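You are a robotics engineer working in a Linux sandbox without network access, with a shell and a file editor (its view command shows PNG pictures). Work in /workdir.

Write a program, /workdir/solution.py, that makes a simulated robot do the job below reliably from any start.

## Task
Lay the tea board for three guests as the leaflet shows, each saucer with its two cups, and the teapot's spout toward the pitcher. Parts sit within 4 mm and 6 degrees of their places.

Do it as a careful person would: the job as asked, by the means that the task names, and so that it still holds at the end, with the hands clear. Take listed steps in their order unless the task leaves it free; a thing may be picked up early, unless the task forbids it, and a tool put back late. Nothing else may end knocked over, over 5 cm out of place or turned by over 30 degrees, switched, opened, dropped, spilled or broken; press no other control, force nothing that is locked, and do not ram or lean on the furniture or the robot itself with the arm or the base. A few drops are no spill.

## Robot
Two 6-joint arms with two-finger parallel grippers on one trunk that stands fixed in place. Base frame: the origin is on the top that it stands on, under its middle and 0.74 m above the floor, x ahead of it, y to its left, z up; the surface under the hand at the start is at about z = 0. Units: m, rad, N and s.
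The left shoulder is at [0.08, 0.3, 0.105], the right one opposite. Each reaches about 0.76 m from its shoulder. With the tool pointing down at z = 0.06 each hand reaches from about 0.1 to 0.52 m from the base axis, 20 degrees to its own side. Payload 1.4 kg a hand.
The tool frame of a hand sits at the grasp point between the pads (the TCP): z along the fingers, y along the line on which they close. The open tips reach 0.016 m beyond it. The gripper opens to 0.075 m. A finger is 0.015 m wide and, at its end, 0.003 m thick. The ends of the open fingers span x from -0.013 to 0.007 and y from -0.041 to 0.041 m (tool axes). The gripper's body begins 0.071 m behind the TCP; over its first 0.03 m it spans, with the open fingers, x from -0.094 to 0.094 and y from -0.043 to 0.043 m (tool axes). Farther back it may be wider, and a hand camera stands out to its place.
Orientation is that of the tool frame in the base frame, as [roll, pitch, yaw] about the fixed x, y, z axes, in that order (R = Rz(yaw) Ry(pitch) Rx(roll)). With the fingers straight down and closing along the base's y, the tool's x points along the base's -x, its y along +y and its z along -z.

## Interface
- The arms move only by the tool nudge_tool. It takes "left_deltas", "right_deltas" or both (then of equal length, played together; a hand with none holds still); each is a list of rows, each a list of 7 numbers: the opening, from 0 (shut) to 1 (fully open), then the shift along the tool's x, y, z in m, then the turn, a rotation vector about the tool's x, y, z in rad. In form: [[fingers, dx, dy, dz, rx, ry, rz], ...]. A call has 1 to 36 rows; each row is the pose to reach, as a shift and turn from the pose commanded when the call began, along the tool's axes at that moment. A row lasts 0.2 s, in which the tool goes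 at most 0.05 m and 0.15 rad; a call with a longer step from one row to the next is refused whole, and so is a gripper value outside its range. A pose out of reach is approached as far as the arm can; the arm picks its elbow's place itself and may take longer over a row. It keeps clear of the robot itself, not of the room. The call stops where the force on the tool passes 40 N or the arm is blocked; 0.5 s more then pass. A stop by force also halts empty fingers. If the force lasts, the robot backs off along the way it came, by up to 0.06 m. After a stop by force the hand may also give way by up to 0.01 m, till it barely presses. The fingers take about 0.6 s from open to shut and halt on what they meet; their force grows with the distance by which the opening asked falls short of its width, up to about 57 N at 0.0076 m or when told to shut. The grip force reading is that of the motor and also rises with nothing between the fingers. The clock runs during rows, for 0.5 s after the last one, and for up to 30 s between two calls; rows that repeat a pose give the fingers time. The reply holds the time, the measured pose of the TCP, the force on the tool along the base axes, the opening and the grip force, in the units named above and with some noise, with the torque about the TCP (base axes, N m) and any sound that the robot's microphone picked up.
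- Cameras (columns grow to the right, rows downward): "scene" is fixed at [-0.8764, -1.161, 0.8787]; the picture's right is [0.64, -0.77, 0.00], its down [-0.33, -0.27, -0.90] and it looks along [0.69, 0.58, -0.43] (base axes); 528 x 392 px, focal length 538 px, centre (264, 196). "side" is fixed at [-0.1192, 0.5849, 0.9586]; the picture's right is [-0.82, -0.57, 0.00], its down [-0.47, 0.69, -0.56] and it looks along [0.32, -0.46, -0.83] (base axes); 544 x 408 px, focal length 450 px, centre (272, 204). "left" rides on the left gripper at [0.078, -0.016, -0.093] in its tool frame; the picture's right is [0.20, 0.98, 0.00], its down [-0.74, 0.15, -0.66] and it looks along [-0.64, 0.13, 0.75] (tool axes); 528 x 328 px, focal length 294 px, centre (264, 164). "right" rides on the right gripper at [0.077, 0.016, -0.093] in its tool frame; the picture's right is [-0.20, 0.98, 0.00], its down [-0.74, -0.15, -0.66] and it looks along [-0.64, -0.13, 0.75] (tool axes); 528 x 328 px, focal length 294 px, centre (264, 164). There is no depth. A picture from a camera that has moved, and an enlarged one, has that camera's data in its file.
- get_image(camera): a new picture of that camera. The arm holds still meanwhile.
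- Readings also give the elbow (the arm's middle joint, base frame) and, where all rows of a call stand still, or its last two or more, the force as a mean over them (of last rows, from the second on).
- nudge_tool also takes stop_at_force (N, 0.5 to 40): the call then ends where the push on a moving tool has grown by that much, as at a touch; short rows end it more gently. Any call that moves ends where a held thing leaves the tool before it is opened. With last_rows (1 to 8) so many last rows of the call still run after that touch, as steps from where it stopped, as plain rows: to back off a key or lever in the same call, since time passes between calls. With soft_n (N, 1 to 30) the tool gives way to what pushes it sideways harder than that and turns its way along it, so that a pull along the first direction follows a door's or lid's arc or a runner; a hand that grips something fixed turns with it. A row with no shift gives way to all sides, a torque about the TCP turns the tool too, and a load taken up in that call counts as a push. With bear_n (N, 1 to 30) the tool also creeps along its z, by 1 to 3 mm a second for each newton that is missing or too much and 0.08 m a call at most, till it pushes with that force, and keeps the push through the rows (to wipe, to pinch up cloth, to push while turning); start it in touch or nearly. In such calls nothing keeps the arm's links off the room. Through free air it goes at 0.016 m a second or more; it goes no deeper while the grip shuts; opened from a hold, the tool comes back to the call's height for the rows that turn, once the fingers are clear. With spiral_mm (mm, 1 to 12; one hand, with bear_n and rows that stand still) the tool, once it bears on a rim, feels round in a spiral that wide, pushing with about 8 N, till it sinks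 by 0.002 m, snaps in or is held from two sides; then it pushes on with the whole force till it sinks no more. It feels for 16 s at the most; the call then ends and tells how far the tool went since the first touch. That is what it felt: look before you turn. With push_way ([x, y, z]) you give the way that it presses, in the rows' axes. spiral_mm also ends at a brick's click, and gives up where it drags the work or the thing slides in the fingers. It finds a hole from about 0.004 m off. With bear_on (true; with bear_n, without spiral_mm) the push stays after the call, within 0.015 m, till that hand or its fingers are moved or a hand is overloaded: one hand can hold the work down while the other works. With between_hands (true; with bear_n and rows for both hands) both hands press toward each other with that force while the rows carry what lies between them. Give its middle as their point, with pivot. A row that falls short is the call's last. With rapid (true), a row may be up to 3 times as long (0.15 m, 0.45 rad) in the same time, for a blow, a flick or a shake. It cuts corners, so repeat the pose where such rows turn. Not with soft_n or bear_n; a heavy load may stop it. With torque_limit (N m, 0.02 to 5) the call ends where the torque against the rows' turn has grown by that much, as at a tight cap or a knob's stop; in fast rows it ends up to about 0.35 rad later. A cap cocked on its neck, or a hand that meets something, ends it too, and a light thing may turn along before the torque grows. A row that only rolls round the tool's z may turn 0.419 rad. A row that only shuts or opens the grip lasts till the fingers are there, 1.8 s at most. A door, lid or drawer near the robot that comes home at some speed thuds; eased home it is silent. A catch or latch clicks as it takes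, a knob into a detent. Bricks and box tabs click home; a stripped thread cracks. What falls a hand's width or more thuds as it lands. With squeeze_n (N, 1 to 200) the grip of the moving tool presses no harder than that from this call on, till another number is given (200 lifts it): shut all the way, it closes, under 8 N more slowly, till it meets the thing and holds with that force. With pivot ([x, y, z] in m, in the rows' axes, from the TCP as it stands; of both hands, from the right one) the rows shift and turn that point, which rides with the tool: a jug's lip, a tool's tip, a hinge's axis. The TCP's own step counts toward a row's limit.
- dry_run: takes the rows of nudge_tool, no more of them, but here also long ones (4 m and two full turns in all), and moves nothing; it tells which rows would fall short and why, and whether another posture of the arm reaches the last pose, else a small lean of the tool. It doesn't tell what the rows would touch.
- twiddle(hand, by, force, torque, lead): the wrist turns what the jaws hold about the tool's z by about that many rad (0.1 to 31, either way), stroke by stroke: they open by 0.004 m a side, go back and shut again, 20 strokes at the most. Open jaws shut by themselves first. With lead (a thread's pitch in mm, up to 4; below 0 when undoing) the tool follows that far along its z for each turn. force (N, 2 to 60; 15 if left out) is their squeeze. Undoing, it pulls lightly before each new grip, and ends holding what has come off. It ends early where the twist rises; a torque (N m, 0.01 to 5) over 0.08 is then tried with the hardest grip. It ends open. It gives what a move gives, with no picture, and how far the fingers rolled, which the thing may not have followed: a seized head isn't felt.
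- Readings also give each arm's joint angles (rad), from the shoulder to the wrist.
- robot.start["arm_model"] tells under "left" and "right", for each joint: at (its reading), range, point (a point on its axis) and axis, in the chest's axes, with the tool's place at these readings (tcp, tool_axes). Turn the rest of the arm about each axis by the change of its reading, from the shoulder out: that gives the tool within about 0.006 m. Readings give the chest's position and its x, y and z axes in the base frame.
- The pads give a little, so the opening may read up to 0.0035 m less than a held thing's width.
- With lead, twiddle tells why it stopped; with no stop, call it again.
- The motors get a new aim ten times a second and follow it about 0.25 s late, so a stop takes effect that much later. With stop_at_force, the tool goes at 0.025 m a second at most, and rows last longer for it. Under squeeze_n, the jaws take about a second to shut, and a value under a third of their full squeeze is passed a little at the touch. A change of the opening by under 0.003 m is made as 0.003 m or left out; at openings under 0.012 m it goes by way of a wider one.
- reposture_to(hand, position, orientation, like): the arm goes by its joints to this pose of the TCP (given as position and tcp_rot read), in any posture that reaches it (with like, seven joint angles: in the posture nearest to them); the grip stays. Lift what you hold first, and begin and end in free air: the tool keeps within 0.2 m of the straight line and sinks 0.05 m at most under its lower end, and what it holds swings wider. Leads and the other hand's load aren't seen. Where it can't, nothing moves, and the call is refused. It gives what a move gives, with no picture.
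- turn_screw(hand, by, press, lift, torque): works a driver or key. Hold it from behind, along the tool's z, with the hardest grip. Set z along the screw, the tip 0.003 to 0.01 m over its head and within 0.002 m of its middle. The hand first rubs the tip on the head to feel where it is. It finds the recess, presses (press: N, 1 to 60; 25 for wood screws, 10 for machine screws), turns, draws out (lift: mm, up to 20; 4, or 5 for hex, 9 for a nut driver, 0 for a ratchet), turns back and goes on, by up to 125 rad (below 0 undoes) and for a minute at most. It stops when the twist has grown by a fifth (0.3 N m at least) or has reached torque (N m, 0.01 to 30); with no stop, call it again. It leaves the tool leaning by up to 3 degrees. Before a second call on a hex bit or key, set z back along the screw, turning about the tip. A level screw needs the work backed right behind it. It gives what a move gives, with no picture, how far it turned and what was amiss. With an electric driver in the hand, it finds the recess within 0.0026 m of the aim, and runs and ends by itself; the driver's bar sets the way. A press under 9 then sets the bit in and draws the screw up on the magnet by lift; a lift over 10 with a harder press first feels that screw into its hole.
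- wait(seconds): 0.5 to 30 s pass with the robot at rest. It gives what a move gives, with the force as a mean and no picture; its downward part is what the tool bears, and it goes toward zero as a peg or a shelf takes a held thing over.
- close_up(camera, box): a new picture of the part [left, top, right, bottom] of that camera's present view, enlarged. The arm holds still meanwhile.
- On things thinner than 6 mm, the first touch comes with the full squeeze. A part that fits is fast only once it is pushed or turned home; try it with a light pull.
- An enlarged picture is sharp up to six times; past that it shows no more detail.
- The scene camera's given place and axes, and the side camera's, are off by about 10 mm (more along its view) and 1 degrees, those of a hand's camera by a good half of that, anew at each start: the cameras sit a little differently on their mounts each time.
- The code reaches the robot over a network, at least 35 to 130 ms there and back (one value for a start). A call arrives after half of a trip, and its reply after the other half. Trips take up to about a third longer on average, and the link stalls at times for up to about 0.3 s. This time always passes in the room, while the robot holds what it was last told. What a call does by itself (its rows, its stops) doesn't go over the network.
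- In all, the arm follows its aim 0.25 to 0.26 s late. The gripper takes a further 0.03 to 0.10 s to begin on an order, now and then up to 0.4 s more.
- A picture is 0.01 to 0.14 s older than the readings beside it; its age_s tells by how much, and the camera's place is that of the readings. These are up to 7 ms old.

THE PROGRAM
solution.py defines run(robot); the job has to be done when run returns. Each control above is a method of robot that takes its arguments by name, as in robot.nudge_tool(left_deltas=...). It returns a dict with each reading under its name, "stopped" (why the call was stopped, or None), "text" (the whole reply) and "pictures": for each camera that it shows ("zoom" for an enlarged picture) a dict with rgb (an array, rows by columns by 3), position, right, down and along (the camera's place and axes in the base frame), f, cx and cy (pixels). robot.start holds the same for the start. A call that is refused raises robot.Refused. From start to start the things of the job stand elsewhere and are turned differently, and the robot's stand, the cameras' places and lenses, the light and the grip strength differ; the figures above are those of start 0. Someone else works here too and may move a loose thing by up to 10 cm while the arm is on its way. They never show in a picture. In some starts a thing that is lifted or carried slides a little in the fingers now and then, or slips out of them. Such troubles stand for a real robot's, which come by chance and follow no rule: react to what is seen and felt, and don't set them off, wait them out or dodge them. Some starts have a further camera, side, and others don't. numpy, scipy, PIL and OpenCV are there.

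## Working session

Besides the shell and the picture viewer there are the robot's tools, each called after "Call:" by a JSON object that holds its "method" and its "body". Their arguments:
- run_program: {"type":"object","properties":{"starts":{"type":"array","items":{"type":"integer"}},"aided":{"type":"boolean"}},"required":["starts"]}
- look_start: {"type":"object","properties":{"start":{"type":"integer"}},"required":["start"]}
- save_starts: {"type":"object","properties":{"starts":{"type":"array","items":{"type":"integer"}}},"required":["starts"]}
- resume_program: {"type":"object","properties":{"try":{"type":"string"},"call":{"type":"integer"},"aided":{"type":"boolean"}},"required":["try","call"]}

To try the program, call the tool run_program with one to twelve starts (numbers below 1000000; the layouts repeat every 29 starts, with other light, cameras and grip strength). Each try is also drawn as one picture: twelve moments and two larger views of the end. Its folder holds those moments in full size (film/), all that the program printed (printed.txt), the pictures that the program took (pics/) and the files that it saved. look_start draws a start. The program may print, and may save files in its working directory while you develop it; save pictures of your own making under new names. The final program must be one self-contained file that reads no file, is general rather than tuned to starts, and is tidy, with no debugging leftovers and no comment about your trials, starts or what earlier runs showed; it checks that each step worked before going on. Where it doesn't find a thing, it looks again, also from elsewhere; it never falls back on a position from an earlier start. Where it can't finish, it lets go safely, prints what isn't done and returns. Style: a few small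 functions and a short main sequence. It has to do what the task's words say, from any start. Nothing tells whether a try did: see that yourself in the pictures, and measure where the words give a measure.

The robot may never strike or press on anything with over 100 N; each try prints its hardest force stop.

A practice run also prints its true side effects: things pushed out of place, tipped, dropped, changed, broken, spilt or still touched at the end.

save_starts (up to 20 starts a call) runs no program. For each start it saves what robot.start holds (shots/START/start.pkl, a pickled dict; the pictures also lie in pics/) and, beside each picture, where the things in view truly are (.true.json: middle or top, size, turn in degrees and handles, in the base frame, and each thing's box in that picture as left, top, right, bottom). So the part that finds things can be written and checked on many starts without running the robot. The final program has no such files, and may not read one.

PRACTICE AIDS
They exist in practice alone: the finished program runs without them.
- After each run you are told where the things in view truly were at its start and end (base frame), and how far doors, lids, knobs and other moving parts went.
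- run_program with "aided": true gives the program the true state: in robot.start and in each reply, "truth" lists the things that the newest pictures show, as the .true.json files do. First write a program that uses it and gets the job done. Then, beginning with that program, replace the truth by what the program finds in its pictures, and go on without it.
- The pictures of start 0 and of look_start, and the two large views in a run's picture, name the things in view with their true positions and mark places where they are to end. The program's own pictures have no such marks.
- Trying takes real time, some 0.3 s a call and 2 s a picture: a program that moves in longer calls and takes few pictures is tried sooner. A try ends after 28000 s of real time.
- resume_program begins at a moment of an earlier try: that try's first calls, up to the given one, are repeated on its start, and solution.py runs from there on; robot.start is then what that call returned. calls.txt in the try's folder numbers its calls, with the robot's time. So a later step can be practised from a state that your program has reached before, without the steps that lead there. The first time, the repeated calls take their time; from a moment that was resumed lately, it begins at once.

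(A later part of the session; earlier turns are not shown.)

```bash
cd /workdir/dev; cat src/p6_world.py
```

```text
# ---------------------------------------------------------------- the things

@dataclass
class Kind:
    """How a part is held and seated (mm), and what looks alike in it."""
    width: float = 0      # between the fingers
    depth: float = 0      # how far it sinks into its seat
    holds: tuple = ()     # where the fingertips take it as it rests, best first: (along its length, height)
    lean: float = 0       # by how many degrees the fingers may be out of level as they take it
    sides: int = 24       # from how many sides it can be taken
    ways: int = 1         # in how many turns it looks and fits alike; 0 for any
    faces: int = 1        # how many turns can be mistaken for one another
    drop: float = 0       # how far above its seat it is let go
    stick: float = 0      # for what rests lying: how far its middle is from its foot
    hollows: tuple = ()   # where fingertips can drag it: (along its length, height)
    waist: tuple = ()     # where else it can be taken when it has toppled: (width, height)
    squeeze: float = 20   # how hard it is held (N)

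    @cached_property
    def rest(self):
        """Its pose when it rests on the table at the origin."""
        lying = shift(z=6 * MM) @ spin(Y_AXIS, -np.pi / 2) @ shift(z=-self.stick * MM)
        return lying if self.stick else np.eye(4)

    @cached_property
    def turns(self):
        """The turns that can be mistaken for one another, along its own axes."""
        return inv(self.rest) @ spin(Z_AXIS, np.linspace(0, 2 * np.pi, self.faces, endpoint=False)) @ self.rest

    @cached_property
    def alike(self):
        """The turns that make no difference."""
        return spin(Z_AXIS, np.linspace(0, 2 * np.pi, self.ways or 1, endpoint=False))

    @cached_property
    def flats(self):
        """The turns in which it is held and fits alike: a stick's handle and its hole are square."""
        return spin(Z_AXIS, np.arange(4) * QUARTER) if self.stick else self.alike

    def tells_apart(self, pose, other):
        """Whether two poses are clearly turned against each other, in a way that makes a difference."""
        axes = [0, 2] if self.ways else [2]
        return (inv(pose) @ other @ self.alike)[:, axes, axes].min(1).max() < 0.95

    @property
    def open_gap(self):
        return min((self.width + (11 if self.stick else 16)) * MM, FULL_GAP)

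    @property
    def free_gap(self):
        return min((self.width + (24 if self.stick else 14)) * MM, FULL_GAP)

    def grips(self, leans=(0,)):
        """The hand's poses on it and their drawbacks. Those in one column hold it alike."""
        tilt, turn = np.arange(-45, 71, 5) * DEG, np.linspace(0, 2 * np.pi, self.sides, endpoint=False)[:, None]
        slide, tips = np.transpose(self.holds)[..., None, None] * MM
        lean = np.reshape(leans, (-1, 1, 1, 1, 1)) * self.lean * DEG
        height = np.maximum(tips, 1.2 * MM + (self.open_gap / 2 + 3 * MM) * np.abs(np.sin(lean)))
        height = height + 6.7 * MM * np.cos(tilt) + 6 * MM * np.abs(np.sin(tilt))
        grips = flat(slide, 0, height, turn) @ spin(X_AXIS, lean) @ spin(Y_AXIS, np.pi - tilt) @ inv(PINCH)
        grips = self.alike[:, None, None, None] @ inv(self.rest) @ grips
        drawback = 10 * np.abs(slide - slide[0]) + 0.6 * (tips > tips[0]) + 4 * np.abs(lean)
        rows = len(leans) * (self.ways or self.sides)
        return grips.reshape(rows, -1, 4, 4), np.broadcast_to(drawback, grips.shape[:-2]).reshape(rows, -1)

    def clasps(self, shape):
        """The ways to take it along each of its axes when it has toppled: (its kind as taken that way, grips)."""
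        around = spin(X_AXIS, [[0], [np.pi]]) @ spin(Y_AXIS, np.arange(0, 360, 10) * DEG) @ inv(PINCH)
        turns = np.linspace(0, np.pi, self.sides // 2, endpoint=False)[:, None, None]
        (_, tips), (length, _, tallness) = self.holds[0], (shape.high - shape.low) / MM
        ways = [(tallness, shift(*shape.middle) @ spin(X_AXIS, np.pi / 2) @ around)]
        for width, height in filter(None, ((self.width, tips + 5), self.waist)):
            across = inv(self.rest) @ flat(0, 0, height * MM, turns) @ around
            ways += [(width, across)] + [(length, spin(Z_AXIS, np.pi / 2) @ across)] * (self.sides == 2)
        if self.stick:
            ways.append((self.width, self.flats[:, None] @ self.grips()[0][0]))
        for width, grips in ways:
            if width < 68:
                kind = replace(self, width=width, squeeze=40)
                fingers = np.vstack([finger_points(gap) for gap in ((width + 5) * MM, kind.open_gap)])
                yield kind, grips[shape.distance(moved(grips, fingers)).min(-1) > 0]


FULL_GAP, QUARTER = 0.075, np.pi / 2
PINCH, TIP = shift(z=9 * MM), shift(0.6 * MM, 0, 15.7 * MM)
KINDS = {
    "board": Kind(faces=2),
    "pan": Kind(58, 17, ((0, 23), (25, 23)), lean=6, sides=2, ways=2, hollows=((0, 3.4),), waist=(58, 14), squeeze=40),
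    "grate": Kind(58, 6, ((0, 8.3), (25, 8.3)), lean=5, sides=2, ways=2, hollows=((0, 13),), waist=(58, 8), squeeze=40),
    "teapot": Kind(52, 4.5, ((0, 51), (0, 54)), faces=6, waist=(43, -2)),
    "infuser": Kind(52, 38, ((0, 39), (0, 41)), ways=0, waist=(42.6, 20)),
    "lid": Kind(14, 7, ((0, 20), (0, 24)), ways=0, waist=(52, 8.5)),
    "pitcher": Kind(57, 5, ((0, 52), (0, 59)), faces=10, waist=(57, 32)),
    "strainer": Kind(58, 7, ((0, 11.5), (0, 13.5)), ways=0, hollows=((0, 3.3),), waist=(58, 9.5)),
    "block": Kind(30, 11, ((0, 35), (16, 35), (0, 43)), lean=14, sides=2, ways=2, waist=(30, 22), squeeze=45),
    "scoop": Kind(12, 40, ((24, 2.5), (7, 2.5), (33, 2.5), (-5, 2.5)), lean=16, sides=2, faces=2, drop=22, stick=69,
                  hollows=((0, 12),)),
    "brush": Kind(12, 40, ((3, 2.5), (-14, 2.5)), lean=16, sides=2, ways=4, faces=2, drop=22, stick=48,
                  hollows=((0, 12),)),
    "saucer": Kind(50, 4.5, ((0, 7.5), (-22, 7.5), (22, 7.5)), lean=5, sides=2, faces=2,
                   hollows=((22, 9.2), (-27, 9.2)), waist=(50, 4), squeeze=40),
    "aroma cup": Kind(31, 5, ((0, 37), (0, 44)), lean=10, ways=0, waist=(31, 25)),
    "tasting cup": Kind(46, 5, ((0, 20), (0, 24)), ways=0, hollows=((0, 7),), waist=(45, 17)),
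}
IN_FINGERS = np.array([1.2 * MM, 0.5 * MM, 1.2 * MM, 1.2 * DEG, 2.5 * DEG, 1.2 * DEG])
ON_TABLE = np.array([1.2 * MM, 1.2 * MM, 0, 0, 0, 2.5 * DEG])
ON_SEAT, FALLEN = spread(1 * MM, 1.2 * DEG), spread(1.2 * MM, 2.5 * DEG)
IN_SEAT = np.array([0.4 * MM, 0.4 * MM, 0.2 * MM, 0.2 * DEG, 0.2 * DEG, 1 * DEG])


class Thing(Frame):
    """A part with its pose, and the seat on another part where it belongs."""

    def __init__(self, filter, name, colour, support=None, place=None):
        super().__init__(filter, np.eye(4), np.zeros(6))
        self.name, self.colour, self.support, self.place = name, colour, support, place
        model = next(key for key in SHAPES if name.endswith(key))
        self.shape, self.tinted, self.kind = SHAPES[model], TINTED.get(model, SHAPES[model]), KINDS[model]
        self.known = self.placed = self.held = self.fallen = False
        self.seen_at, self.twist = None, 0

    @property
    def seat(self):
        """Its place on its support, where for a while it may have to stand `twist` quarter turns off."""
        return self.place @ spin(Z_AXIS, self.twist * QUARTER)

    @property
    def target(self):
        return self.support.pose @ self.seat

    @property
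    def stack(self):
        """The parts that are to be under it."""
        return [self.support, *self.support.stack] if self.support.support else []

    @property
    def stray(self):
        """How far it is to the side of its place on the board, by the play of its seat and of all under it."""
        lowest_first = [*self.stack[::-1], self]
        place = np.linalg.multi_dot([lowest_first[0].support.pose, *(part.seat for part in lowest_first)])
        return (self.pose - place)[:2] @ [0, 0, self.kind.depth * MM, 1]

    @property
    def middle(self):
        return moved(self.pose, self.shape.middle[None])[0]

    @property
    def face(self):
        """Which of its flats is on top."""
        return max(self.kind.flats, key=lambda turn: (self.pose @ turn @ inv(self.kind.rest))[2, 2].round(6))

    @property
    def up(self):
        """Where the side points that would be on top if it rested."""
        return (self.pose @ self.face @ inv(self.kind.rest))[:3, 2]

    @property
    def rolled(self):
        """Whether it lies on another of its flats than when it rests, or stands turned in its seat."""
        return bool(self.twist if self.parent else self.kind.tells_apart(np.eye(4), self.face))

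    @property
    def toppled(self):
        return self.parent is None and self.up[2] < np.cos(25 * DEG)

    @property
    def way_up(self):
        """How far it has to rise to be clear of what it stands on or in."""
        return 0.015 + (self.kind.depth * MM if self.parent else 0.02 * self.fallen)

    def resting(self, face):
        """Its pose when it lies on the table at the origin, with one of its flats on top."""
        pose = self.kind.rest @ inv(face)
        return shift(z=-moved(pose, self.shape.skin)[:, 2].min(initial=0)) @ pose

    def fits(self, allowance=1.0, height=0.0):
        """Whether it is in its seat, or that high over it."""
        miss = np.abs(step_of(inv(self.target @ shift(z=height)) @ self.pose))
        lifted = miss[2] + miss[3:5] @ self.shape.foot[::-1]
        errors = np.hypot(*miss[:2]), lifted, np.hypot(*miss[3:5]), miss[5] * (self.kind.ways > 0)
        return (errors < allowance * spread(2.8 * MM, 3.5 * DEG)[1:5]).all()

    def is_seated(self, allowance=1.0):
        in_seat = self.known and self.parent is self.support and self.fits(allowance)
        return in_seat and np.linalg.norm(self.stray) < 3.5 * MM * allowance

    def play(self):
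        """The covariance of a small chance shift, as far as what bears it lets it go."""
        if self.held:
            return about(inv(self.local) @ PINCH, IN_FINGERS)
        if self.parent:
            return about(np.eye(4), IN_SEAT if self.placed else ON_SEAT)
        if self.fallen:
            return about(shift(*self.shape.middle), FALLEN * np.r_[[1] * 5, self.kind.ways > 0])
        return about(inv(self.kind.rest), ON_TABLE * np.r_[[1] * 5, self.kind.ways > 0])

    def turn(self, turn):
        """Takes it to be turned another way."""
        self.local = self.local @ turn
        self.filter.replace(self.span, adjoint(inv(turn)) @ np.eye(len(self.filter.cov))[self.span])

    def hold(self, hand, level, grip):
        """Fixes it to a hand that has taken it near the grip `level`, which is like `grip`, and has squared it."""
        miss = step_of(inv(self.pose @ level @ PINCH) @ hand.pose @ PINCH) * [1, 0, 1, 0, 1, 0]
        self.parent, self.local = hand, PINCH @ inv(grip @ PINCH @ pose_of(miss))
        self.held, self.placed, self.fallen = True, False, False
        self.filter.reset(self.span, self.play())

    def release(self, support):
        """Leaves it on its support, or else on the table."""
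        pose, self.held = self.pose, False
        if support:
            self.bed()
        elif self.lie_at(pose, FALLEN).up[2] > np.cos(10 * DEG) and not self.rolled:
            self.rest_at(pose, ON_TABLE)

    def rest_at(self, pose, sigma):
        """Takes it to rest on the table, near a pose."""
        spot = max(pose @ self.kind.alike @ inv(self.kind.rest), key=lambda spot: spot[2, 2].round(3))
        self.parent, self.local, self.fallen = None, flat(*spot[:2, 3], 0, heading(spot)) @ self.kind.rest, False
        sigma = sigma * np.r_[[1] * 5, self.kind.ways > 0] + spread(0.2 * MM, 0.002)
        self.filter.reset(self.span, about(inv(self.kind.rest), sigma))
        return self

    def lie_at(self, pose, sigma):
        """Takes it to have fallen, and to lie on anything, near a pose."""
        self.parent, self.local, self.fallen = None, pose, True
        self.filter.reset(self.span, about(inv(pose) @ shift(*self.middle), sigma))
        return self

    def bed(self):
        """Takes it to lie in its seat; a round seat leaves it its turn."""
        turn = heading(inv(self.target) @ self.pose) * (self.kind.sides > 2)
        self.parent, self.local = self.support, self.seat @ spin(Z_AXIS, turn)
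        self.filter.reset(self.span, about(np.eye(4), 1.6 * IN_SEAT))

    def lose(self):
        self.seen_at = self.local = self.pose
        self.parent, self.known, self.placed, self.held = None, False, False, False


def table_setting(filter):
    """The board and its parts, in the leaflet's order."""
    things = {"board": Thing(filter, "board", RED)}

    def add(name, colour, support, x=0.0, y=0.0, z=0.0, yaw=0.0):
        things[name] = Thing(filter, name, colour, things[support], flat(x * MM, y * MM, z * MM, yaw * DEG))

    add("pan", GREY, "board", 42, 25, 8, -90)
    add("grate", YELLOW, "pan", z=23.7)
    add("teapot", RED, "grate", z=13)
    add("infuser", GREY, "teapot", z=22.8)
    add("lid", RED, "infuser", z=41)
    add("pitcher", YELLOW, "board", 42, -118, 20, 90)
    add("strainer", RED, "pitcher", z=58.8)
    add("block", RED, "board", 42, 140, 14)
    add("scoop", YELLOW, "block", 18, z=10, yaw=180)
    add("brush", YELLOW, "block", -18, z=10)
    guests = (("green", GREEN, 113), ("white", GREY, 0), ("blue", BLUE, -113))
    for guest, colour, y in guests:
        add(f"{guest} saucer", colour, "board", -60, y, 20.5, -90)
    for cup, x in (("aroma cup", -27), ("tasting cup", 22)):
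        for guest, colour, _ in guests:
            add(f"{guest} {cup}", colour, f"{guest} saucer", x, z=9.2)
    return things


# ---------------------------------------------------------------- seeing

CELL = 5 * MM
GROUND = np.mgrid[-0.2:0.9:CELL, -1:1:CELL, 0:1].T[0]
ANYWHERE = np.array([0.1, 0.1, 0, 0, 0, 1.0])
GUESSED = np.array([7 * MM, 7 * MM, 0, 0, 0, 0.2])
TUMBLED = np.array([6 * MM, 6 * MM, 10 * MM, 0.25, 0.25, 0.25])
TUMBLES = np.array([[spin(Z_AXIS, yaw * DEG) @ spin(Y_AXIS, tilt * DEG) @ spin(Z_AXIS, roll * DEG)
                     for roll in (0, 90, 180, 270)]
                    for tilt in (0, 55, 90, 125, 180) for yaw in range(0, 360 if tilt % 180 else 90, 30)])
BLOCK_TOP = np.array([(-18, 0, 50), (0, 0, 50), (18, 0, 50)]) * MM
ASTRAY = np.diag(spread(2.5 * MM, 0.5 * DEG) ** 2)


def footprint(shape, pose, cell, size):
    """The shape from above, in a square picture centred on the origin."""
    mask = np.zeros((size, size), np.uint8)
    for lump in shape.lumps:
        corners = np.round((moved(pose, lump)[:, :2] / cell + size // 2) * 16).astype(np.int32)
        cv2.fillConvexPoly(mask, cv2.convexHull(corners), 1, shift=4)
    return mask


def is_apart(point, others, distance):
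    return all(np.linalg.norm((point - other)[:2]) > distance for other in others)


def overlong(mask, thing):
    """The patches of a mask on the ground's grid that are too long to be the thing."""
    _, blobs, sizes, _ = cv2.connectedComponentsWithStats(mask.astype(np.uint8))
< truncated lines 298-417 >
...utcome

    def track(self, views, thing, anew=False):
        """Refines the thing's pose; anew, also which way it faces. True if it is seen, False if it is missed."""
        start, (same, *others) = self.filter.save(), thing.kind.turns
        counts, merits = np.transpose(list(self.refine(views, thing).values()))
        if not counts.any():
            return None
        weights, options = np.minimum(counts, 150), [(merits, same, 0, self.filter.save())]
        doubtful = bool(counts.sum() > 60 and (anew or merits[counts > 0].min() < 0.78))
        telling = np.flatnonzero(counts > 0.4 * weights.max())
        leaders = {telling[0], telling[merits[telling].argmin()]}
        trials = [*product([same], (2.5, 6), leaders)] * doubtful + [(turn, 5, telling[0]) for turn in others] * anew
        for turn, shifts, first in trials:
            self.filter.load(start)
            thing.turn(turn)
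            thing.loosen(thing.play() * shifts ** 2)
            for arm, *_ in views[0].stances:
                arm.hand.loosen(ASTRAY * (not thing.held and not views[0].anchored))
            outcome = self.refine(views[first:] + views[:first], thing)
            shown, merits = np.transpose([outcome[view] for view in views])
            options.append((merits * np.minimum(1.3 * shown / (counts + 1), 1), turn, shifts, self.filter.save()))
        scores = np.array([np.average(np.maximum(merits, 0.5), weights=weights) for merits, *_ in options])
        turned, shifts = np.transpose([(turn is not same, shifts) for _, turn, shifts, _ in options])
        scores[1:] *= scores[1:] > (0.7 if scores[0] > 0.55 else 0.6)
        if scores.max() < scores[turned == 0].max() + 0.03:
            scores -= turned + 0.032 * np.sqrt(shifts)
        merits, *_, state = options[scores.argmax()]
        seen = np.average(merits, weights=weights) > 0.5
        self.filter.load(state if seen else start)
        note("track", thing, seen, counts, options, scores.argmax(), start)
        views[0].anchored |= seen and not thing.held
        if seen and anew and thing.shape is SHAPES["pitcher"]:
            self.find_lip(views, thing)
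        return bool(seen) if seen or counts.sum() > (60 if thing.support else 250) else None

    def guesses(self, view, thing):
        """Spots where a patch of the thing's colour and outline lies on bare table: (score, pose in the room)."""
        own, bare = view.colours == thing.colour, view.colours == TABLE
        evidence = np.dstack([1.0 * own - bare, 2.0 * bare - 1])
        evidence[view.silhouette(self.screens(view, thing))] = 0, 0.6
        level = moved(thing.kind.rest, thing.shape.skin)[:, 2].max() * 0.6
        ground = from_above(view, evidence, level, (0, 0.3))
        coloured = ground[..., 0] > 0
        bulky = ndimage.binary_opening(coloured, iterations=1 + int(thing.kind.width / 20))
        ground[overlong(coloured, thing) & ~(bulky & ~overlong(bulky, thing)), 0] = 0
        left, top, width, height = cv2.boundingRect((ground[..., 0] > 0.9).astype(np.uint8))
        if not width:
            return []
        size = int(thing.shape.radius / CELL) + 5
        box = np.s_[max(top - size, 0):top + height + size, max(left - size, 0):left + width + size]
        yaws, scores = np.arange(0, np.pi, np.pi / 16) if thing.kind.ways else [0.0], []
        for yaw in yaws:
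            inside = footprint(thing.tinted, spin(Z_AXIS, yaw) @ thing.kind.rest, CELL, 2 * size + 1)
            ring = cv2.dilate(inside, np.ones((7, 7))) - cv2.dilate(inside, np.ones((3, 3)))
            fill, clear = (cv2.filter2D(ground[box][..., k], -1, mask / mask.sum(), borderType=cv2.BORDER_CONSTANT)
                           for k, mask in enumerate((inside, ring)))
            scores.append((fill > 0.1) * (fill + clear))
        best, turn = np.max(scores, 0), np.argmax(scores, 0)
        peaks = (best > 0.7) & (best == cv2.dilate(best, np.ones((size, size))))
        return [(best[i, j], flat(*GROUND[box][i, j], yaws[turn[i, j]]) @ thing.kind.rest)
                for i, j in np.argwhere(peaks)]

    def patches(self, thing, views):
        """Points where the views agree on a patch of the thing's colour that nothing known explains."""
        levels, votes = np.arange(0.005, 0.14, 0.01), 0
        for view in views:
            hidden = view.silhouette(screen for screen in self.screens(view, thing) if screen[0] not in SHAPES.values())
            parts = {other: (other.shape, view.room @ other.pose) for other in self.known() if other.support}
            alike = view.silhouette(parts[other] for other in parts if other.colour == thing.colour)
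            own = (view.colours == thing.colour) & ((thing.colour != RED) | (view.hues[0] > 0.3))
            evidence = own * np.where(ndimage.binary_dilation(alike, iterations=5), 0.5, 1)
            evidence = (evidence - (~own & ~view.silhouette(parts.values()))) * ~hidden
            votes += np.dstack([from_above(view, evidence, level, 0) for level in levels])
        blobs = ndimage.value_indices(ndimage.label(votes > 0.55 * len(views))[0], ignore_value=0).values()
        blobs = [np.c_[GROUND[i, j, :2], levels[k]][k < k.min() + 7] for i, j, k in blobs]
        longest = 2.6 * thing.shape.radius + 0.09
        blobs = [blob for blob in blobs if len(blob) > 20 and np.ptp(blob, axis=0).max() < longest]
        return [blob.mean(0) for blob in sorted(blobs, key=len, reverse=True)[:4]]

    def clues(self, thing, views):
        """Points at which the thing seems to stand, or where its colour shows."""
        standing = sorted(self.candidates(thing, views), key=lambda candidate: -candidate[0])
        points = [moved(inv(view.room) @ seen, thing.shape.middle[None])[0]
                  for merit, _, view, seen in standing if merit > 0.12]
        points = (self.patches(thing, views) if thing.support else []) + points
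        return [point for k, point in enumerate(points) if is_apart(point, points[:k], 0.03)]

    def try_pose(self, view, thing):
        """Fits the thing near a guessed pose: (merit, pose in the room)."""
        seen, prior = self.expected(view, thing, thing.shape)
        fit = fit_edges(view, thing.shape, seen, prior, self.screens(view, thing))
        if not fit:
            return 0.0, thing.local
        seen = seen @ pose_of(fit.step)
        shown = fit.count / (len(view.edges(thing.shape, seen, [])[0]) + 1)
        shown *= view.contains(moved(seen, thing.shape.skin)).mean()
        return fit.hits * min(1, 0.6 + 0.5 * shown), thing.local @ pose_of(fit.step)

    def verify(self, views, thing):
        """How well the views bear out the thing's pose, by its edges and its colour."""
        counts, merits = [10], [0]
        for view in views:
            if fit := self.measure(view, thing):
                fill, spill = self.colour_match(view, thing, fit)
                counts.append(fit.count)
                merits.append(fit.hits - 0.5 * (1 - fill) - 1.3 * spill)
        return np.average(merits, weights=counts), sum(counts)

    def candidates(self, thing, views):
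        """The likeliest places of the thing on the table: (merit, thing, view, pose in that camera's frame)."""
        guesses = []
        for _, pose, view in sorted(((*g, v) for v in views for g in self.guesses(v, thing)), key=lambda g: -g[0]):
            if len(guesses) < 6 and sum(np.linalg.norm((pose - other)[:3, 3]) < 0.04 for other, _ in guesses) < 2:
                guesses.append((pose, view))
        for guess, view in guesses:
            merit, pose = best_of(self.try_pose(view, thing.rest_at(guess @ turn, GUESSED))
                                  for turn in thing.kind.turns)
            if merit > 0.45:
                yield self.verify(views, thing.rest_at(pose, GUESSED / 3))[0], thing, view, view.room @ pose

    def find(self, things, views, least=0.25):
        """Looks for the things anywhere on the table; a spot goes to the one that fits it best."""
        found = [candidate for thing in things for candidate in self.candidates(thing, views)]
        for merit, thing, view, seen in sorted(found, key=lambda candidate: -candidate[0]):
            pose = inv(view.room) @ seen
            middle = moved(pose, thing.shape.middle[None])
            taken = any(np.linalg.norm(middle - other.middle) < 0.03 for other in self.known())
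            taken |= any(shape.distance(moved(inv(place), middle)) < 3 * MM for shape, place in self.solids())
            note("find", view, thing, merit, thing.known, taken, pose)
            if merit > least and not thing.known and not taken:
                self.settle(view, thing, pose)
                shown = {other: other.contains(moved(other.room @ pose, thing.shape.skin)).sum() for other in views}
                self.refine(sorted((other for other in views if other is not view), key=shown.get, reverse=True), thing)

    def credit(self, views, thing):
        """How many edges speak for the thing's pose; fewer if it reaches into something, or its holes don't show."""
        merit, count = self.verify(views, thing)
        points = moved(thing.pose, thing.shape.skin)
        gaps = [other.shape.distance(moved(inv(other.pose), points)) for other in self.known(but=thing)]
        merit += 25 * min(np.min([points[:, 2], *gaps]) + 4 * MM, 0)
        merit += np.mean([holes_show(view, thing) for view in views])
        note("fallen", thing, merit, count)
        return (merit - 0.4) * count

    def identify(self, thing, views, points):
        """Looks whether the thing stands, or lies any way at one of the points; the pose with most credit counts."""
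        start = self.filter.save()
        self.find([thing], views, 0.35)
        if not thing.support:
            return
        favour = 1.11 if thing.kind.stick else 1.25
        options = [(35, start), (favour * self.credit(views, thing) if thing.known else 0, self.filter.save())]
        turns = TUMBLES[:, :4 if thing.kind.ways else 1].reshape(-1, 4, 4) @ shift(*-thing.shape.middle)
        for point, k in product(points, range(len(views))):
            self.filter.load(start)
            fits = [self.try_pose(views[k], thing.lie_at(pose, TUMBLED)) for pose in shift(*point) @ turns]
            for _ in range(4):
                pose = best_of(fits)[1]
                fits = [(merit * thing.kind.tells_apart(pose, other), other) for merit, other in fits]
                self.filter.load(start)
                self.refine(views[k:] + views[:k], thing.lie_at(pose, TUMBLED / 2))
                thing.known = True
                options.append((self.credit(views, thing), self.filter.save()))
        self.filter.load(best_of(options)[1])

    def find_lip(self, views, thing):
        """Turns the pitcher's estimate to where its rim shows the lip, which is too slight to stand out in a fit."""
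        turns = spin(Z_AXIS, np.arange(-30, 31, 3) * DEG)
        hits = np.zeros(len(turns))
        for view in views:
            if fit := self.measure(view, thing):
                pose = view.room @ thing.pose @ pose_of(fit.step * [1, 1, 1, 1, 1, 0])
                hits += rim_hits(view, thing.shape, pose, turns, self.screens(view, thing))
        note("lip", hits)
        if hits.max() > hits[9:12].max() + 3:
            thing.turn(turns[hits.argmax()])
            thing.loosen(np.diag([0, 0, 0, 0, 0, 2.5 * DEG]) ** 2)

    def find_seated(self, thing, views):
        """Looks whether a lost thing is on its seat. If nothing stands on it, its colour has to show there too."""
        for view in views:
            self.track([view], self.things["board"])
        start = self.filter.save()
        thing.parent, thing.local = thing.support, thing.seat
        self.filter.reset(thing.span, thing.play() * 9)
        seen = self.track(views, thing, anew=True)
        fits = [(fit.count, fit.hits, self.colour_match(view, thing, fit)[0])
                for view in views if (fit := self.measure(view, thing)) and fit.count > 40]
        counts, hits, fills = np.reshape(fits, (-1, 3)).T
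        note("seated", thing, seen, fits)
        if self.top_of(thing) is not thing:
            thing.known = seen is not False
        elif seen and fits:
            thing.known = np.average(hits, weights=counts) > (0.66 if len(fits) > 1 else 0.8) and fills.min() > 0.4
        if not thing.known:
            self.filter.load(start)

    def settle(self, view, thing, pose):
        """Takes a pose that was fitted in the view as that of a thing at rest on the table."""
        thing.rest_at(pose, ANYWHERE)
        thing.known = True
        seen = view.room @ pose
        fit = fit_edges(view, thing.shape, seen, np.diag(spread(0.3 * MM, 0.005) ** 2), self.screens(view, thing))
        if fit:
            fit.pull += fit.info @ step_of(inv(thing.local) @ pose)
            self.accept(view, thing, thing.shape, fit)

    def find_leaflet(self, views):
        """Adds the leaflet as an obstacle, by the line behind the board where its white foot meets the table."""
        white = 0
        for view in views:
            paper = 1.0 * np.isin(view.colours, (GREY, BLUE)) - (view.colours == TABLE)
            white += from_above(view, paper * ~view.silhouette(self.screens(view, None)), 0, 0)
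        board = self.things["board"].pose
        x, y, _ = np.moveaxis(moved(inv(board), GROUND), -1, 0)
        behind = (np.abs(x - 0.25) < 0.15) & (np.abs(y) < 0.2)
        yaws, scores = heading(board) + np.arange(-12, 13) * DEG, []
        for yaw in yaws:
            x, y, _ = np.moveaxis(moved(spin(Z_AXIS, -yaw), np.mgrid[-50:51, -50:51, 0:1].T[0] * CELL), -1, 0)
            line = (np.abs(x) < 0.012) * (np.abs(y) < 0.24) * np.where((x > 0) & (np.abs(y) < 0.21), 1.0, -1.0)
            scores.append(cv2.filter2D(np.clip(white, -1, 1), -1, line) * behind)
        turn, i, j = np.unravel_index(np.argmax(scores), np.shape(scores))
        note("leaflet", np.max(scores))
        self.fixtures.append((LEAFLET, flat(*GROUND[i, j], yaws[turn])))

    def check_fingers(self, arm):
        """Locates the camera on its hand by the fingers that its first picture shows."""
        view = View(arm.camera, arm.camera.first, [arm])
        for side, finger in arm.fingers.items():
            pose, prior = self.expected(view, finger, FINGERS[side])
            fit = fit_edges(view, FINGERS[side], pose, prior, [(PALM, inv(arm.camera.local))])
            if fit and fit.hits > 0.5:
                self.accept(view, finger, FINGERS[side], fit)


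def fit_doubt(view, shape, pose):
    """The covariance that is left in a perfect fit, by flaws of the model and of the picture."""
    sight = shape.middle - inv(pose)[:3, 3]
    distance = np.linalg.norm(sight)
    blur = 0.15 * MM + 0.25 * distance / view.focal
    cov = np.diag(spread(blur, 1.5 * blur / shape.radius) ** 2)
    cov[:3, :3] += np.outer(sight, sight) * (blur / shape.radius) ** 2
    centre = adjoint(shift(*shape.middle))
    return centre @ cov @ centre.T
```

```bash
cd /workdir/dev; sed -n 295,420p src/p6_world.py
```

```text
def overlong(mask, thing):
    """The patches of a mask on the ground's grid that are too long to be the thing."""
    _, blobs, sizes, _ = cv2.connectedComponentsWithStats(mask.astype(np.uint8))
    return mask & (np.hypot(*sizes.T[2:4]) * CELL > 2.6 * thing.shape.radius + 0.06)[blobs]


def holes_show(view, thing):
    """A bonus if the view shows the block's holes dark where they should be, a penalty if it doesn't."""
    pose = view.room @ thing.pose
    mouths = moved(pose, BLOCK_TOP)
    if thing.shape is not SHAPES["block"] or unit(mouths[1]) @ pose[:3, 2] > -0.25 or not view.contains(mouths).all():
        return 0.0
    columns, rows = np.round(view.pixels(mouths)).astype(int).T
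    first, between, second = tones(view.rgb)[rows, columns, 0]
    return 0.1 if between - max(first, second) > 0.15 else -0.4


def rim_hits(view, shape, pose, turns, screens):
    """For each turn of the pitcher, how many points of its rim near the expected lip would lie on edges."""
    shares, counts, patch = [], [], Patch(view, np.clip(view.pixels(moved(pose, shape.skin)), 0, view.size), 20)
    for turn in turns:
        points, tangents = view.edges(shape, pose @ turn, screens)
        x, y, z = moved(turn, points).T
        rim = (np.abs(np.arctan2(y, x)) < 1) & (z > 55 * MM)
        if rim.sum() < 6:
            return 0
        offset, clear = patch.match(*view.linearise(pose @ turn, points[rim], tangents[rim])[:2], 1.2)
        shares.append(np.mean(np.minimum(2 * clear, 1) * np.exp(-offset ** 2)))
        counts.append(rim.sum())
    return np.multiply(shares, np.mean(counts))


def from_above(view, image, level, beyond):
    """A picture of the view's size, laid onto the ground's grid at a height."""
    points = moved(view.room, GROUND + [0, 0, level])
    at = np.where(view.contains(points)[..., None], view.pixels(points), -9).astype(np.float32)
    return cv2.remap(image.astype(np.float32), at, None, cv2.INTER_LINEAR, borderValue=beyond)


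class World:
    """What is known of the things, and how pictures add to it."""

    def __init__(self):
        self.filter = Filter()
        self.things = table_setting(self.filter)
        self.fixtures = [(FOOT, shift(0.06, y)) for y in (-0.3, 0.3)] + [(POLE, np.eye(4))]

    def known(self, but=None):
        return [thing for thing in self.things.values() if thing.known and thing is not but]

    def solids(self, but=None):
        return self.fixtures + [(thing.shape, thing.pose) for thing in self.known(but)]

    def near(self, point, also):
        """The things worth a look from a point, the largest first."""
        ranges = {thing: np.linalg.norm(thing.middle - point) - thing.shape.radius for thing in self.known()}
        near = [thing for thing in sorted(ranges, key=ranges.get)[:7] if ranges[thing] < 0.2]
        return sorted((thing for thing in ranges if thing in near or thing in also), key=lambda t: -t.shape.radius)

    def due(self):
        """The part to work on: one that has fallen, or else the first that is not in place."""
        waiting = [thing for thing in self.things.values() if thing.support and not thing.placed]
        return max(waiting, key=lambda part: part.fallen and (part.toppled or not part.rolled))

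    def top_of(self, thing):
        """The thing itself if nothing stands on it, else what has to come off first."""
        return next((self.top_of(other) for other in self.known() if other.parent is thing), thing)

    def neighbour(self, thing):
        """What has to go first to make room round a thing; parts in their seats go only for one that has fallen."""
        points = moved(thing.pose, thing.shape.skin)
        gaps = {other: other.shape.distance(moved(inv(other.pose), points)).min() for other in self.known(but=thing)
                if other.support and (thing.fallen or not other.placed)}
        return next((self.top_of(other) for other in sorted(gaps, key=gaps.get) if gaps[other] < 0.05), thing)

    def screens(self, view, thing):
        """Whatever else may hide the thing, in the camera's frame."""
        room = view.room
        others = self.solids(but=thing) + [screen for arm, _, gap in view.stances for screen in arm.screens(gap)]
        return [(shape, room @ pose) for shape, pose in others]

    def expected(self, view, frame, shape):
        """A shape's pose in the camera's frame, and that pose's covariance."""
        pose, rows = view.room @ frame.pose, frame.motion_from(view.camera)
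        return pose, rows @ self.filter.cov @ rows.T + fit_doubt(view, shape, pose)

    def accept(self, view, frame, shape, fit):
        """Corrects all estimates by a fit that began at the frame's expected pose."""
        soften = np.linalg.inv(np.eye(6) + fit.info @ fit_doubt(view, shape, view.room @ frame.pose))
        self.filter.update(frame.motion_from(view.camera), soften @ fit.info, soften @ fit.pull)

    def colour_match(self, view, thing, fit):
        """How much of the thing's fitted outline has its colour, and how much of that patch spills over."""
        pose, screens = view.room @ thing.pose @ pose_of(fit.step), self.screens(view, thing)
        depth = np.linalg.norm(moved(pose, thing.shape.middle[None]))
        nearer = [(s, T) for s, T in screens if np.linalg.norm(moved(T, s.middle[None])) + s.radius / 2 < depth
                  or s is PALM or s in FINGER_SCREENS.values()]
        outline, own = view.silhouette([(thing.tinted, pose)]), view.colours == thing.colour
        inside = outline & ~view.silhouette(nearer)
        blobs = cv2.connectedComponents((own & (inside | ~view.silhouette(screens))).astype(np.uint8))[1]
        spill = np.sum(np.isin(blobs, blobs[inside & own]) & ~outline)
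        return np.sum(inside & own) / (inside.sum() + 1), spill / (inside.sum() + spill + 1)

    def measure(self, view, thing):
        """Fits the thing's edges near where it is expected; None if the view shows too little of it."""
        pose, prior = self.expected(view, thing, thing.shape)
        if not view.contains(moved(pose, thing.shape.skin)).any():
            return None
        fit = fit_edges(view, thing.shape, pose, 2 * prior, self.screens(view, thing))
        if fit:
            fit.surprise = fit.step @ np.linalg.solve(prior, fit.step)
        return fit

    def refine(self, views, thing):
        """Corrects the estimates by each view that bears them out: the count of edges and the merit in each."""
        outcome = {}
        for view in views:
            fit = self.measure(view, thing)
            telling = fit and fit.count > 16 * np.log(fit.doubt)
            outcome[view] = (fit.count, fit.hits - max(fit.surprise - 12, 0) / 150) if telling else (0, 0)
            if outcome[view][1] > 0.5:
                self.accept(view, thing, thing.shape, fit)
        return outcome

    def track(self, views, thing, anew=False):
        """Refines the thing's pose; anew, also which way it faces. True if it is seen, False if it is missed."""
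```

```bash
cd /workdir/dev; cat src/p9_job.py
```

```text
# ---------------------------------------------------------------- the job

AIM_TO_TAKE = np.array([2 * MM, 2 * MM, 2 * MM, 2 * DEG, 2 * DEG, 2 * DEG])
AIM_TO_PUT = np.array([0.9 * MM, 0.9 * MM, 2.5 * MM, 1 * DEG, 1 * DEG, 0.8 * DEG])
PATIENCE = 32
TRIES_TO_ENTER = np.array([(0, 0), (0, 0), (1, 1), (-1, -1), (1, -1), (-1, 1)]) * 1.5 * MM


def mirrored(arm, posture):
    return np.array(posture) * [arm.sign, 1, 1, 1, arm.sign, arm.sign]


class Job:
    """The steps of the job. One arm works at a time, while the other is parked."""

    def __init__(self, robot):
        self.robot, self.world = robot, World()
        self.arms = [Arm(robot, self.world.filter, side) for side in ("left", "right")]
        self.board, *self.parts = self.world.things.values()
        self.busy, self.cameras = None, []

    def travel(self, arm, posture):
        """Takes an arm to a posture, with the other one out of its way."""
        if self.busy not in (None, arm):
            self.park()
        self.busy = arm
        arm.follow(*plan_route(self.world, arm, posture))

    def park(self):
        if self.busy:
            self.travel(self.busy, mirrored(self.busy, PARK))
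        self.busy = None

    def look(self, arm, *watched, anew=False, closely=False):
        """Refines what is near by new pictures. Fails if a watched thing, or one on the table, is not there."""
        views = [arm.look()]
        if closely:
            views += [camera.close_up(watched[0].middle, 0.1, self.arms) for camera in self.cameras]
        seen = {thing: self.world.track(views, thing, anew and thing in watched)
                for thing in self.world.near(arm.pose[:3, 3], watched)}
        for thing in seen:
            missed = seen[thing] is False and not any(seen[other] for other in seen if other.parent is thing)
            if missed and thing.held:
                raise Failed(f"the {thing.name} has shifted in the fingers")
            if missed and (thing in watched or thing.parent is None):
                thing.lose()
                self.world.find([thing], views[:1], 0.45)
                if not arm.load or thing in watched:
                    raise Failed(f"the {thing.name} is not where it was")

    def survey(self):
        """Sweeps both cameras over the table and finds the board, the leaflet and the parts."""
        world, views = self.world, []
        for arm in self.arms:
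            world.check_fingers(arm)
            for posture in SCAN:
                arm.follow(mirrored(arm, posture))
                views.append(arm.look())
            arm.opening, arm.camera.table_hue = 1.0, table_hue(views[-len(SCAN):])
        world.find([self.board], views)
        if not self.board.known:
            self.search(self.board)
        world.find_leaflet(views)
        for least in (0.55, 0.25):
            world.find([part for part in self.parts if not part.known], views, least)

    def enlist_cameras(self):
        """Locates the room's cameras by the board. Those that show it well give a second sight of each seat."""
        for name in sorted(self.robot.start["pictures"].keys() & {"scene", "side"}):
            camera = Camera(self.world.filter, self.robot, name, np.r_[0.008, 0.008, 0.02, [0.8 * DEG] * 3])
            views = (camera.close_up(self.board.middle, reach, self.arms) for reach in (0.5, 0.2))
            if all(self.world.refine([view], self.board)[view][1] > 0.55 for view in views):
                self.cameras.append(camera)
        note("cameras", self.cameras)

    def views_of(self, point, sides):
        """Pictures of a point from several sides, taken as they are asked for."""
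        for arm, posture in islice(lookouts(self.world, self.arms, point), sides):
            self.travel(arm, posture)
            yield arm.look()

    def search(self, thing):
        """Looks for a thing from where it last was outward, and from three sides wherever there is a clue to it."""
        world, middle = self.world, self.board.pose[:3, 3]
        last = middle if thing.seen_at is None else thing.seen_at[:3, 3]
        sweep = [np.array([x, middle[1] + y, 0]) for y in np.arange(-0.6, 0.7, 0.2) for x in (0.1, 0.3, 0.5, 0.7)]
        sweep.sort(key=lambda point: np.linalg.norm(point - last))
        aims, followed = [(last, 3, 0.08, [])], []
        aims += [(point, sides, reach, []) for sides, reach in ((1, 0), (2, np.inf)) for point in sweep]
        while aims and not thing.known:
            point, sides, reach, earlier = aims.pop(0)
            views = [*self.views_of(point * [1, 1, 0], sides), *earlier][:sides]
            if thing.support and thing.support.known and not is_apart(point, [thing.target[:3, 3]], min(reach, 0.1)):
                world.find_seated(thing, views)
            clues = world.clues(thing, views) if views and not thing.known else []
            if near := [clue for clue in clues if not is_apart(clue, [point], reach)]:
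                world.identify(thing, views, near)
            aims[:0] = [(clue, 3, 0.08, views) for clue in clues if is_apart(clue, followed + near, 0.05)]
            followed += clues
        if not thing.known:
            raise Missing(f"the {thing.name} is not to be seen")

    def approach(self, arm, thing, pose, gap):
        """Brings the hand to a pose on a thing, and looks at the thing twice on the way."""
        arm.opening = gap / FULL_GAP
        arm.tried.append(thing.pose @ pose)
        self.travel(arm, arm.joints(standoff(thing.pose @ pose)))
        self.look(arm, thing, anew=True)
        relief = surroundings(self.world, thing) if gap else Relief(self.world.solids(but=thing))
        off = length(step_of(inv(arm.pose) @ standoff(thing.pose @ pose)))
        if off > 0.7 or effort(arm, thing.pose @ pose, gap, thing.way_up, relief, below=-MM) == np.inf:
            raise Failed(f"the {thing.name} has to be taken in another way")
        if off > 0.15:
            arm.glide(standoff(thing.pose @ pose))
        try:
            arm.glide(standoff(thing.pose @ pose, 0.4))
            self.look(arm, thing)
            arm.glide(thing.pose @ pose, 0.3)
            arm.creep(thing.pose @ pose, PINCH, AIM_TO_TAKE, 3)
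            note("grasp", arm, thing, pose)
            if np.linalg.norm(arm.miss(thing.pose @ pose, PINCH)[:3]) > 4 * MM:
                raise Failed(f"the fingers can't get at the {thing.name}")
        except Failed:
            arm.withdraw()
            raise

    def take(self, thing, move):
        """Picks a thing up."""
        arm, kind, lift = move.arm, move.kind or thing.kind, thing.way_up
        self.approach(arm, thing, move.pick, kind.open_gap)
        arm.grip(0, kind.squeeze)
        if abs(arm.gap - (kind.width - 1) * MM) > 5 * MM:
            arm.grip(kind.open_gap)
            arm.withdraw()
            thing.lose()
            raise Failed(f"the fingers missed the {thing.name}")
        arm.load, arm.held_gap = thing, arm.gap
        thing.hold(arm.hand, move.level, move.grip)
        arm.glide(shift(z=lift) @ arm.pose)

    def drag(self, thing, arm, press, way):
        """Moves a thing with shut fingers, which come down on it or beside it, to where it can be taken."""
        self.approach(arm, thing, inv(thing.pose) @ shift(z=6 * MM) @ thing.pose @ press, 0)
        hand = shift(z=-PRESS) @ thing.pose @ press
        arm.glide(hand, 0.2)
        arm.glide(way @ hand, 0.25)
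        arm.glide(shift(z=0.02) @ arm.pose)
        thing.local = way @ thing.local
        thing.lose()

    def put(self, arm):
        """Sets the held thing into its seat."""
        thing = arm.load
        rim, drop = thing.kind.depth * MM, thing.kind.drop * MM
        short_of = drop + min(rim / 2, 4 * MM)

        def hand(height, aside=(0, 0)):
            return shift(*aside, height) @ thing.target @ inv(thing.local)

        arm.tried.append(hand(drop))
        self.travel(arm, arm.joints(hand(rim + 0.015)))
        self.look(arm, thing, thing.support, anew=True, closely=True)
        relief = Relief(self.world.solids(but=thing))
        if effort(arm, hand(short_of), thing.kind.free_gap, 0, relief, below=-MM) == np.inf:
            raise Failed(f"the {thing.name} has slid too far in the fingers")
        if length(step_of(inv(arm.pose) @ hand(rim + 0.015))) > 1.5:
            self.travel(arm, arm.joints(hand(rim + 0.015)))
        for tries, aside in enumerate(TRIES_TO_ENTER):
            arm.glide(hand(rim + 0.004, aside))
            self.look(arm, thing, thing.support, closely=True)
            arm.creep(hand(rim + 0.003, aside), thing.local, AIM_TO_PUT, 5)
            note("lower", arm, thing, hand(0))
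            if arm.lower(hand(rim - 4.5 * MM, aside), thing.local, wriggle=True):
                for height in (*np.arange(rim - 0.01, drop + 0.003, -0.014), drop - 1 * MM):
                    if not arm.lower(shift(z=-arm.miss(hand(height), thing.local)[2]) @ arm.pose, thing.local):
                        break
            self.look(arm, thing, thing.support, closely=True)
            note("down", arm, thing, hand(drop))
            if thing.fits(1.2, drop) or tries and thing.fits(1.0, short_of):
                self.centre(arm)
                return self.let_go(arm, thing.support)
            arm.glide(shift(z=0.004 - arm.miss(hand(rim), thing.local)[2]) @ arm.pose)
        raise Failed(f"the {thing.name} does not go into its seat")

    def centre(self, arm):
        """Draws a thing that is held in its seat, and the stack under it, toward their place on the board."""
        thing = arm.load
        for _ in range(3):
            if len(thing.stack) > 1 and np.linalg.norm(thing.stray) > 1.5 * MM:
                arm.glide(shift(*-thing.stray) @ arm.pose)
                for part in thing.stack:
                    part.loosen(part.play())
                self.look(arm, thing, thing.support, closely=True)
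                note("centred", arm, thing)

    def put_aside(self, arm, spot):
        """Sets the held thing down on the table."""
        thing = arm.load
        self.travel(arm, arm.joints(shift(z=0.02) @ spot @ inv(thing.local)))
        with suppress(Failed):
            self.look(arm, thing)
        arm.glide(shift(z=0.005) @ spot @ inv(thing.local))
        arm.glide(shift(z=-1 * MM) @ spot @ inv(thing.local), 0.2)
        self.let_go(arm, None)

    def let_go(self, arm, support):
        """Opens the fingers, draws the hand back and looks at what it has set down."""
        thing, arm.load = arm.load, None
        arm.assume(arm.q)
        thing.release(support)
        arm.grip(max(thing.kind.free_gap, arm.held_gap + 12 * MM))
        arm.withdraw()
        self.look(arm, thing, anew=True, closely=bool(support))
        note("placed", arm, thing)

    def free_hand(self):
        """Sets down what a failed step has left in the hand, or takes a shut hand up."""
        arm = self.busy
        if arm and arm.load:
            self.put_aside(arm, nearest_spot(self.world, arm))
        elif arm and arm.opening == 0:
            arm.withdraw()
            arm.grip(FULL_GAP)

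    def carry(self, thing, move):
        """Makes a move. What had toppled is then looked at afresh."""
        toppled = thing.toppled
        self.take(thing, move)
        thing.twist = move.twist
        if move.spot is None:
            return self.put(move.arm)
        try:
            self.put_aside(move.arm, move.spot)
        finally:
            if toppled and not thing.held:
                thing.lose()

    def advance(self, part, in_turn):
        """Does the next thing that brings a part nearer to its seat, where it goes only in its turn."""
        world, arms = self.world, self.arms
        thing = world.top_of(part)
        move = plan_move(world, arms, thing, aside=thing is not part or not in_turn)
        if move.cost > 4.5 and (drag := plan_drag(world, arms, thing, move)):
            return self.drag(thing, *drag)
        if move.cost > 8 and (shove := plan_shove(world, arms, thing)):
            return self.drag(thing, *shove)
        if move.cost == np.inf:
            thing = world.neighbour(thing)
            move = plan_move(world, arms, thing, aside=True)
        if move.cost == np.inf:
            thing.lose()
            raise Failed(f"no hand can take the {thing.name}")
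        self.carry(thing, move)

    def is_done(self, part):
        """Whether a part is seated, and turned as nearly right as the hands can get it."""
        if not part.is_seated() or not part.twist:
            return part.is_seated()
        move = plan_move(self.world, self.arms, part)
        return move.cost == np.inf or abs(move.twist) >= abs(part.twist)

    def step(self):
        """Works on the first part that is not in place, or on one that has fallen."""
        self.free_hand()
        for thing in self.world.things.values():
            if not thing.known:
                self.search(thing)
        part = self.world.due()
        if not self.is_done(part):
            self.advance(part, in_turn=all(other.placed for other in self.parts[:self.parts.index(part)]))
        part.placed = self.is_done(part)

    def lay(self):
        """Brings the parts to their seats in order, and tries again where a step fails."""
        best, setbacks, trouble = 0, 0, "a part does not sit right"
        while (done := sum(part.placed for part in self.parts)) < len(self.parts):
            if done > best:
                best, setbacks = done, 0
                for arm in self.arms:
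                    arm.tried.clear()
            if (setbacks := setbacks + 1) > PATIENCE:
                raise Failed(f"gave up: {trouble}")
            try:
                self.step()
            except Missing:
                raise
            except Failed as failure:
                trouble = failure
                note("trouble", trouble)

    def overviews(self):
        """Pictures of both halves of the board, by the hands' cameras and by the room's."""
        halves = moved(self.board.pose, np.array([[0, 0.09, 0.04], [0, -0.09, 0.04]]))
        for half in halves:
            yield from self.views_of(half, 3)
        self.park()
        for camera, half in product(self.cameras, halves):
            yield camera.close_up(half, 0.13, self.arms)

    def inspect(self):
        """Looks over the laid board. A part is lost if most views show it out of its place."""
        votes = dict.fromkeys(self.parts, 0)
        for view in self.overviews():
            self.world.track([view], self.board)
            for part in self.parts:
                part.placed = False
                seen = self.world.track([view], part)
                good = seen and part.is_seated(allowance=1.3)
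                note("vote", part, seen, good)
                votes[part] += 0 if seen is None else 1 if good else -1
                if not part.is_seated():
                    part.bed()
                part.placed = True
        for part in self.parts:
            if votes[part] < 0:
                part.lose()
        note("inspected", self, votes)

    def finish(self):
        """Lets go of anything that is still held, takes the hands clear and tells what is left."""
        with suppress(Failed):
            self.free_hand()
        with suppress(Failed):
            if self.busy and self.busy.load:
                self.busy.glide(shift(z=-0.3) @ self.busy.pose, stop_at_force=12)
                self.let_go(self.busy, None)
        with suppress(Failed):
            self.park()
        left = [part.name for part in self.parts if part.twist or not part.placed]
        print("Not in place: " + ", ".join(left) if left else "The tea board is laid.")


def run(robot):
    job = Job(robot)
    try:
        job.survey()
        job.enlist_cameras()
        for _ in range(3):
            job.lay()
            job.inspect()
            if all(part.placed for part in job.parts):
                break
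    except Exception as trouble:
        note("stopped")
        print("Stopped:", trouble)
    job.finish()
```

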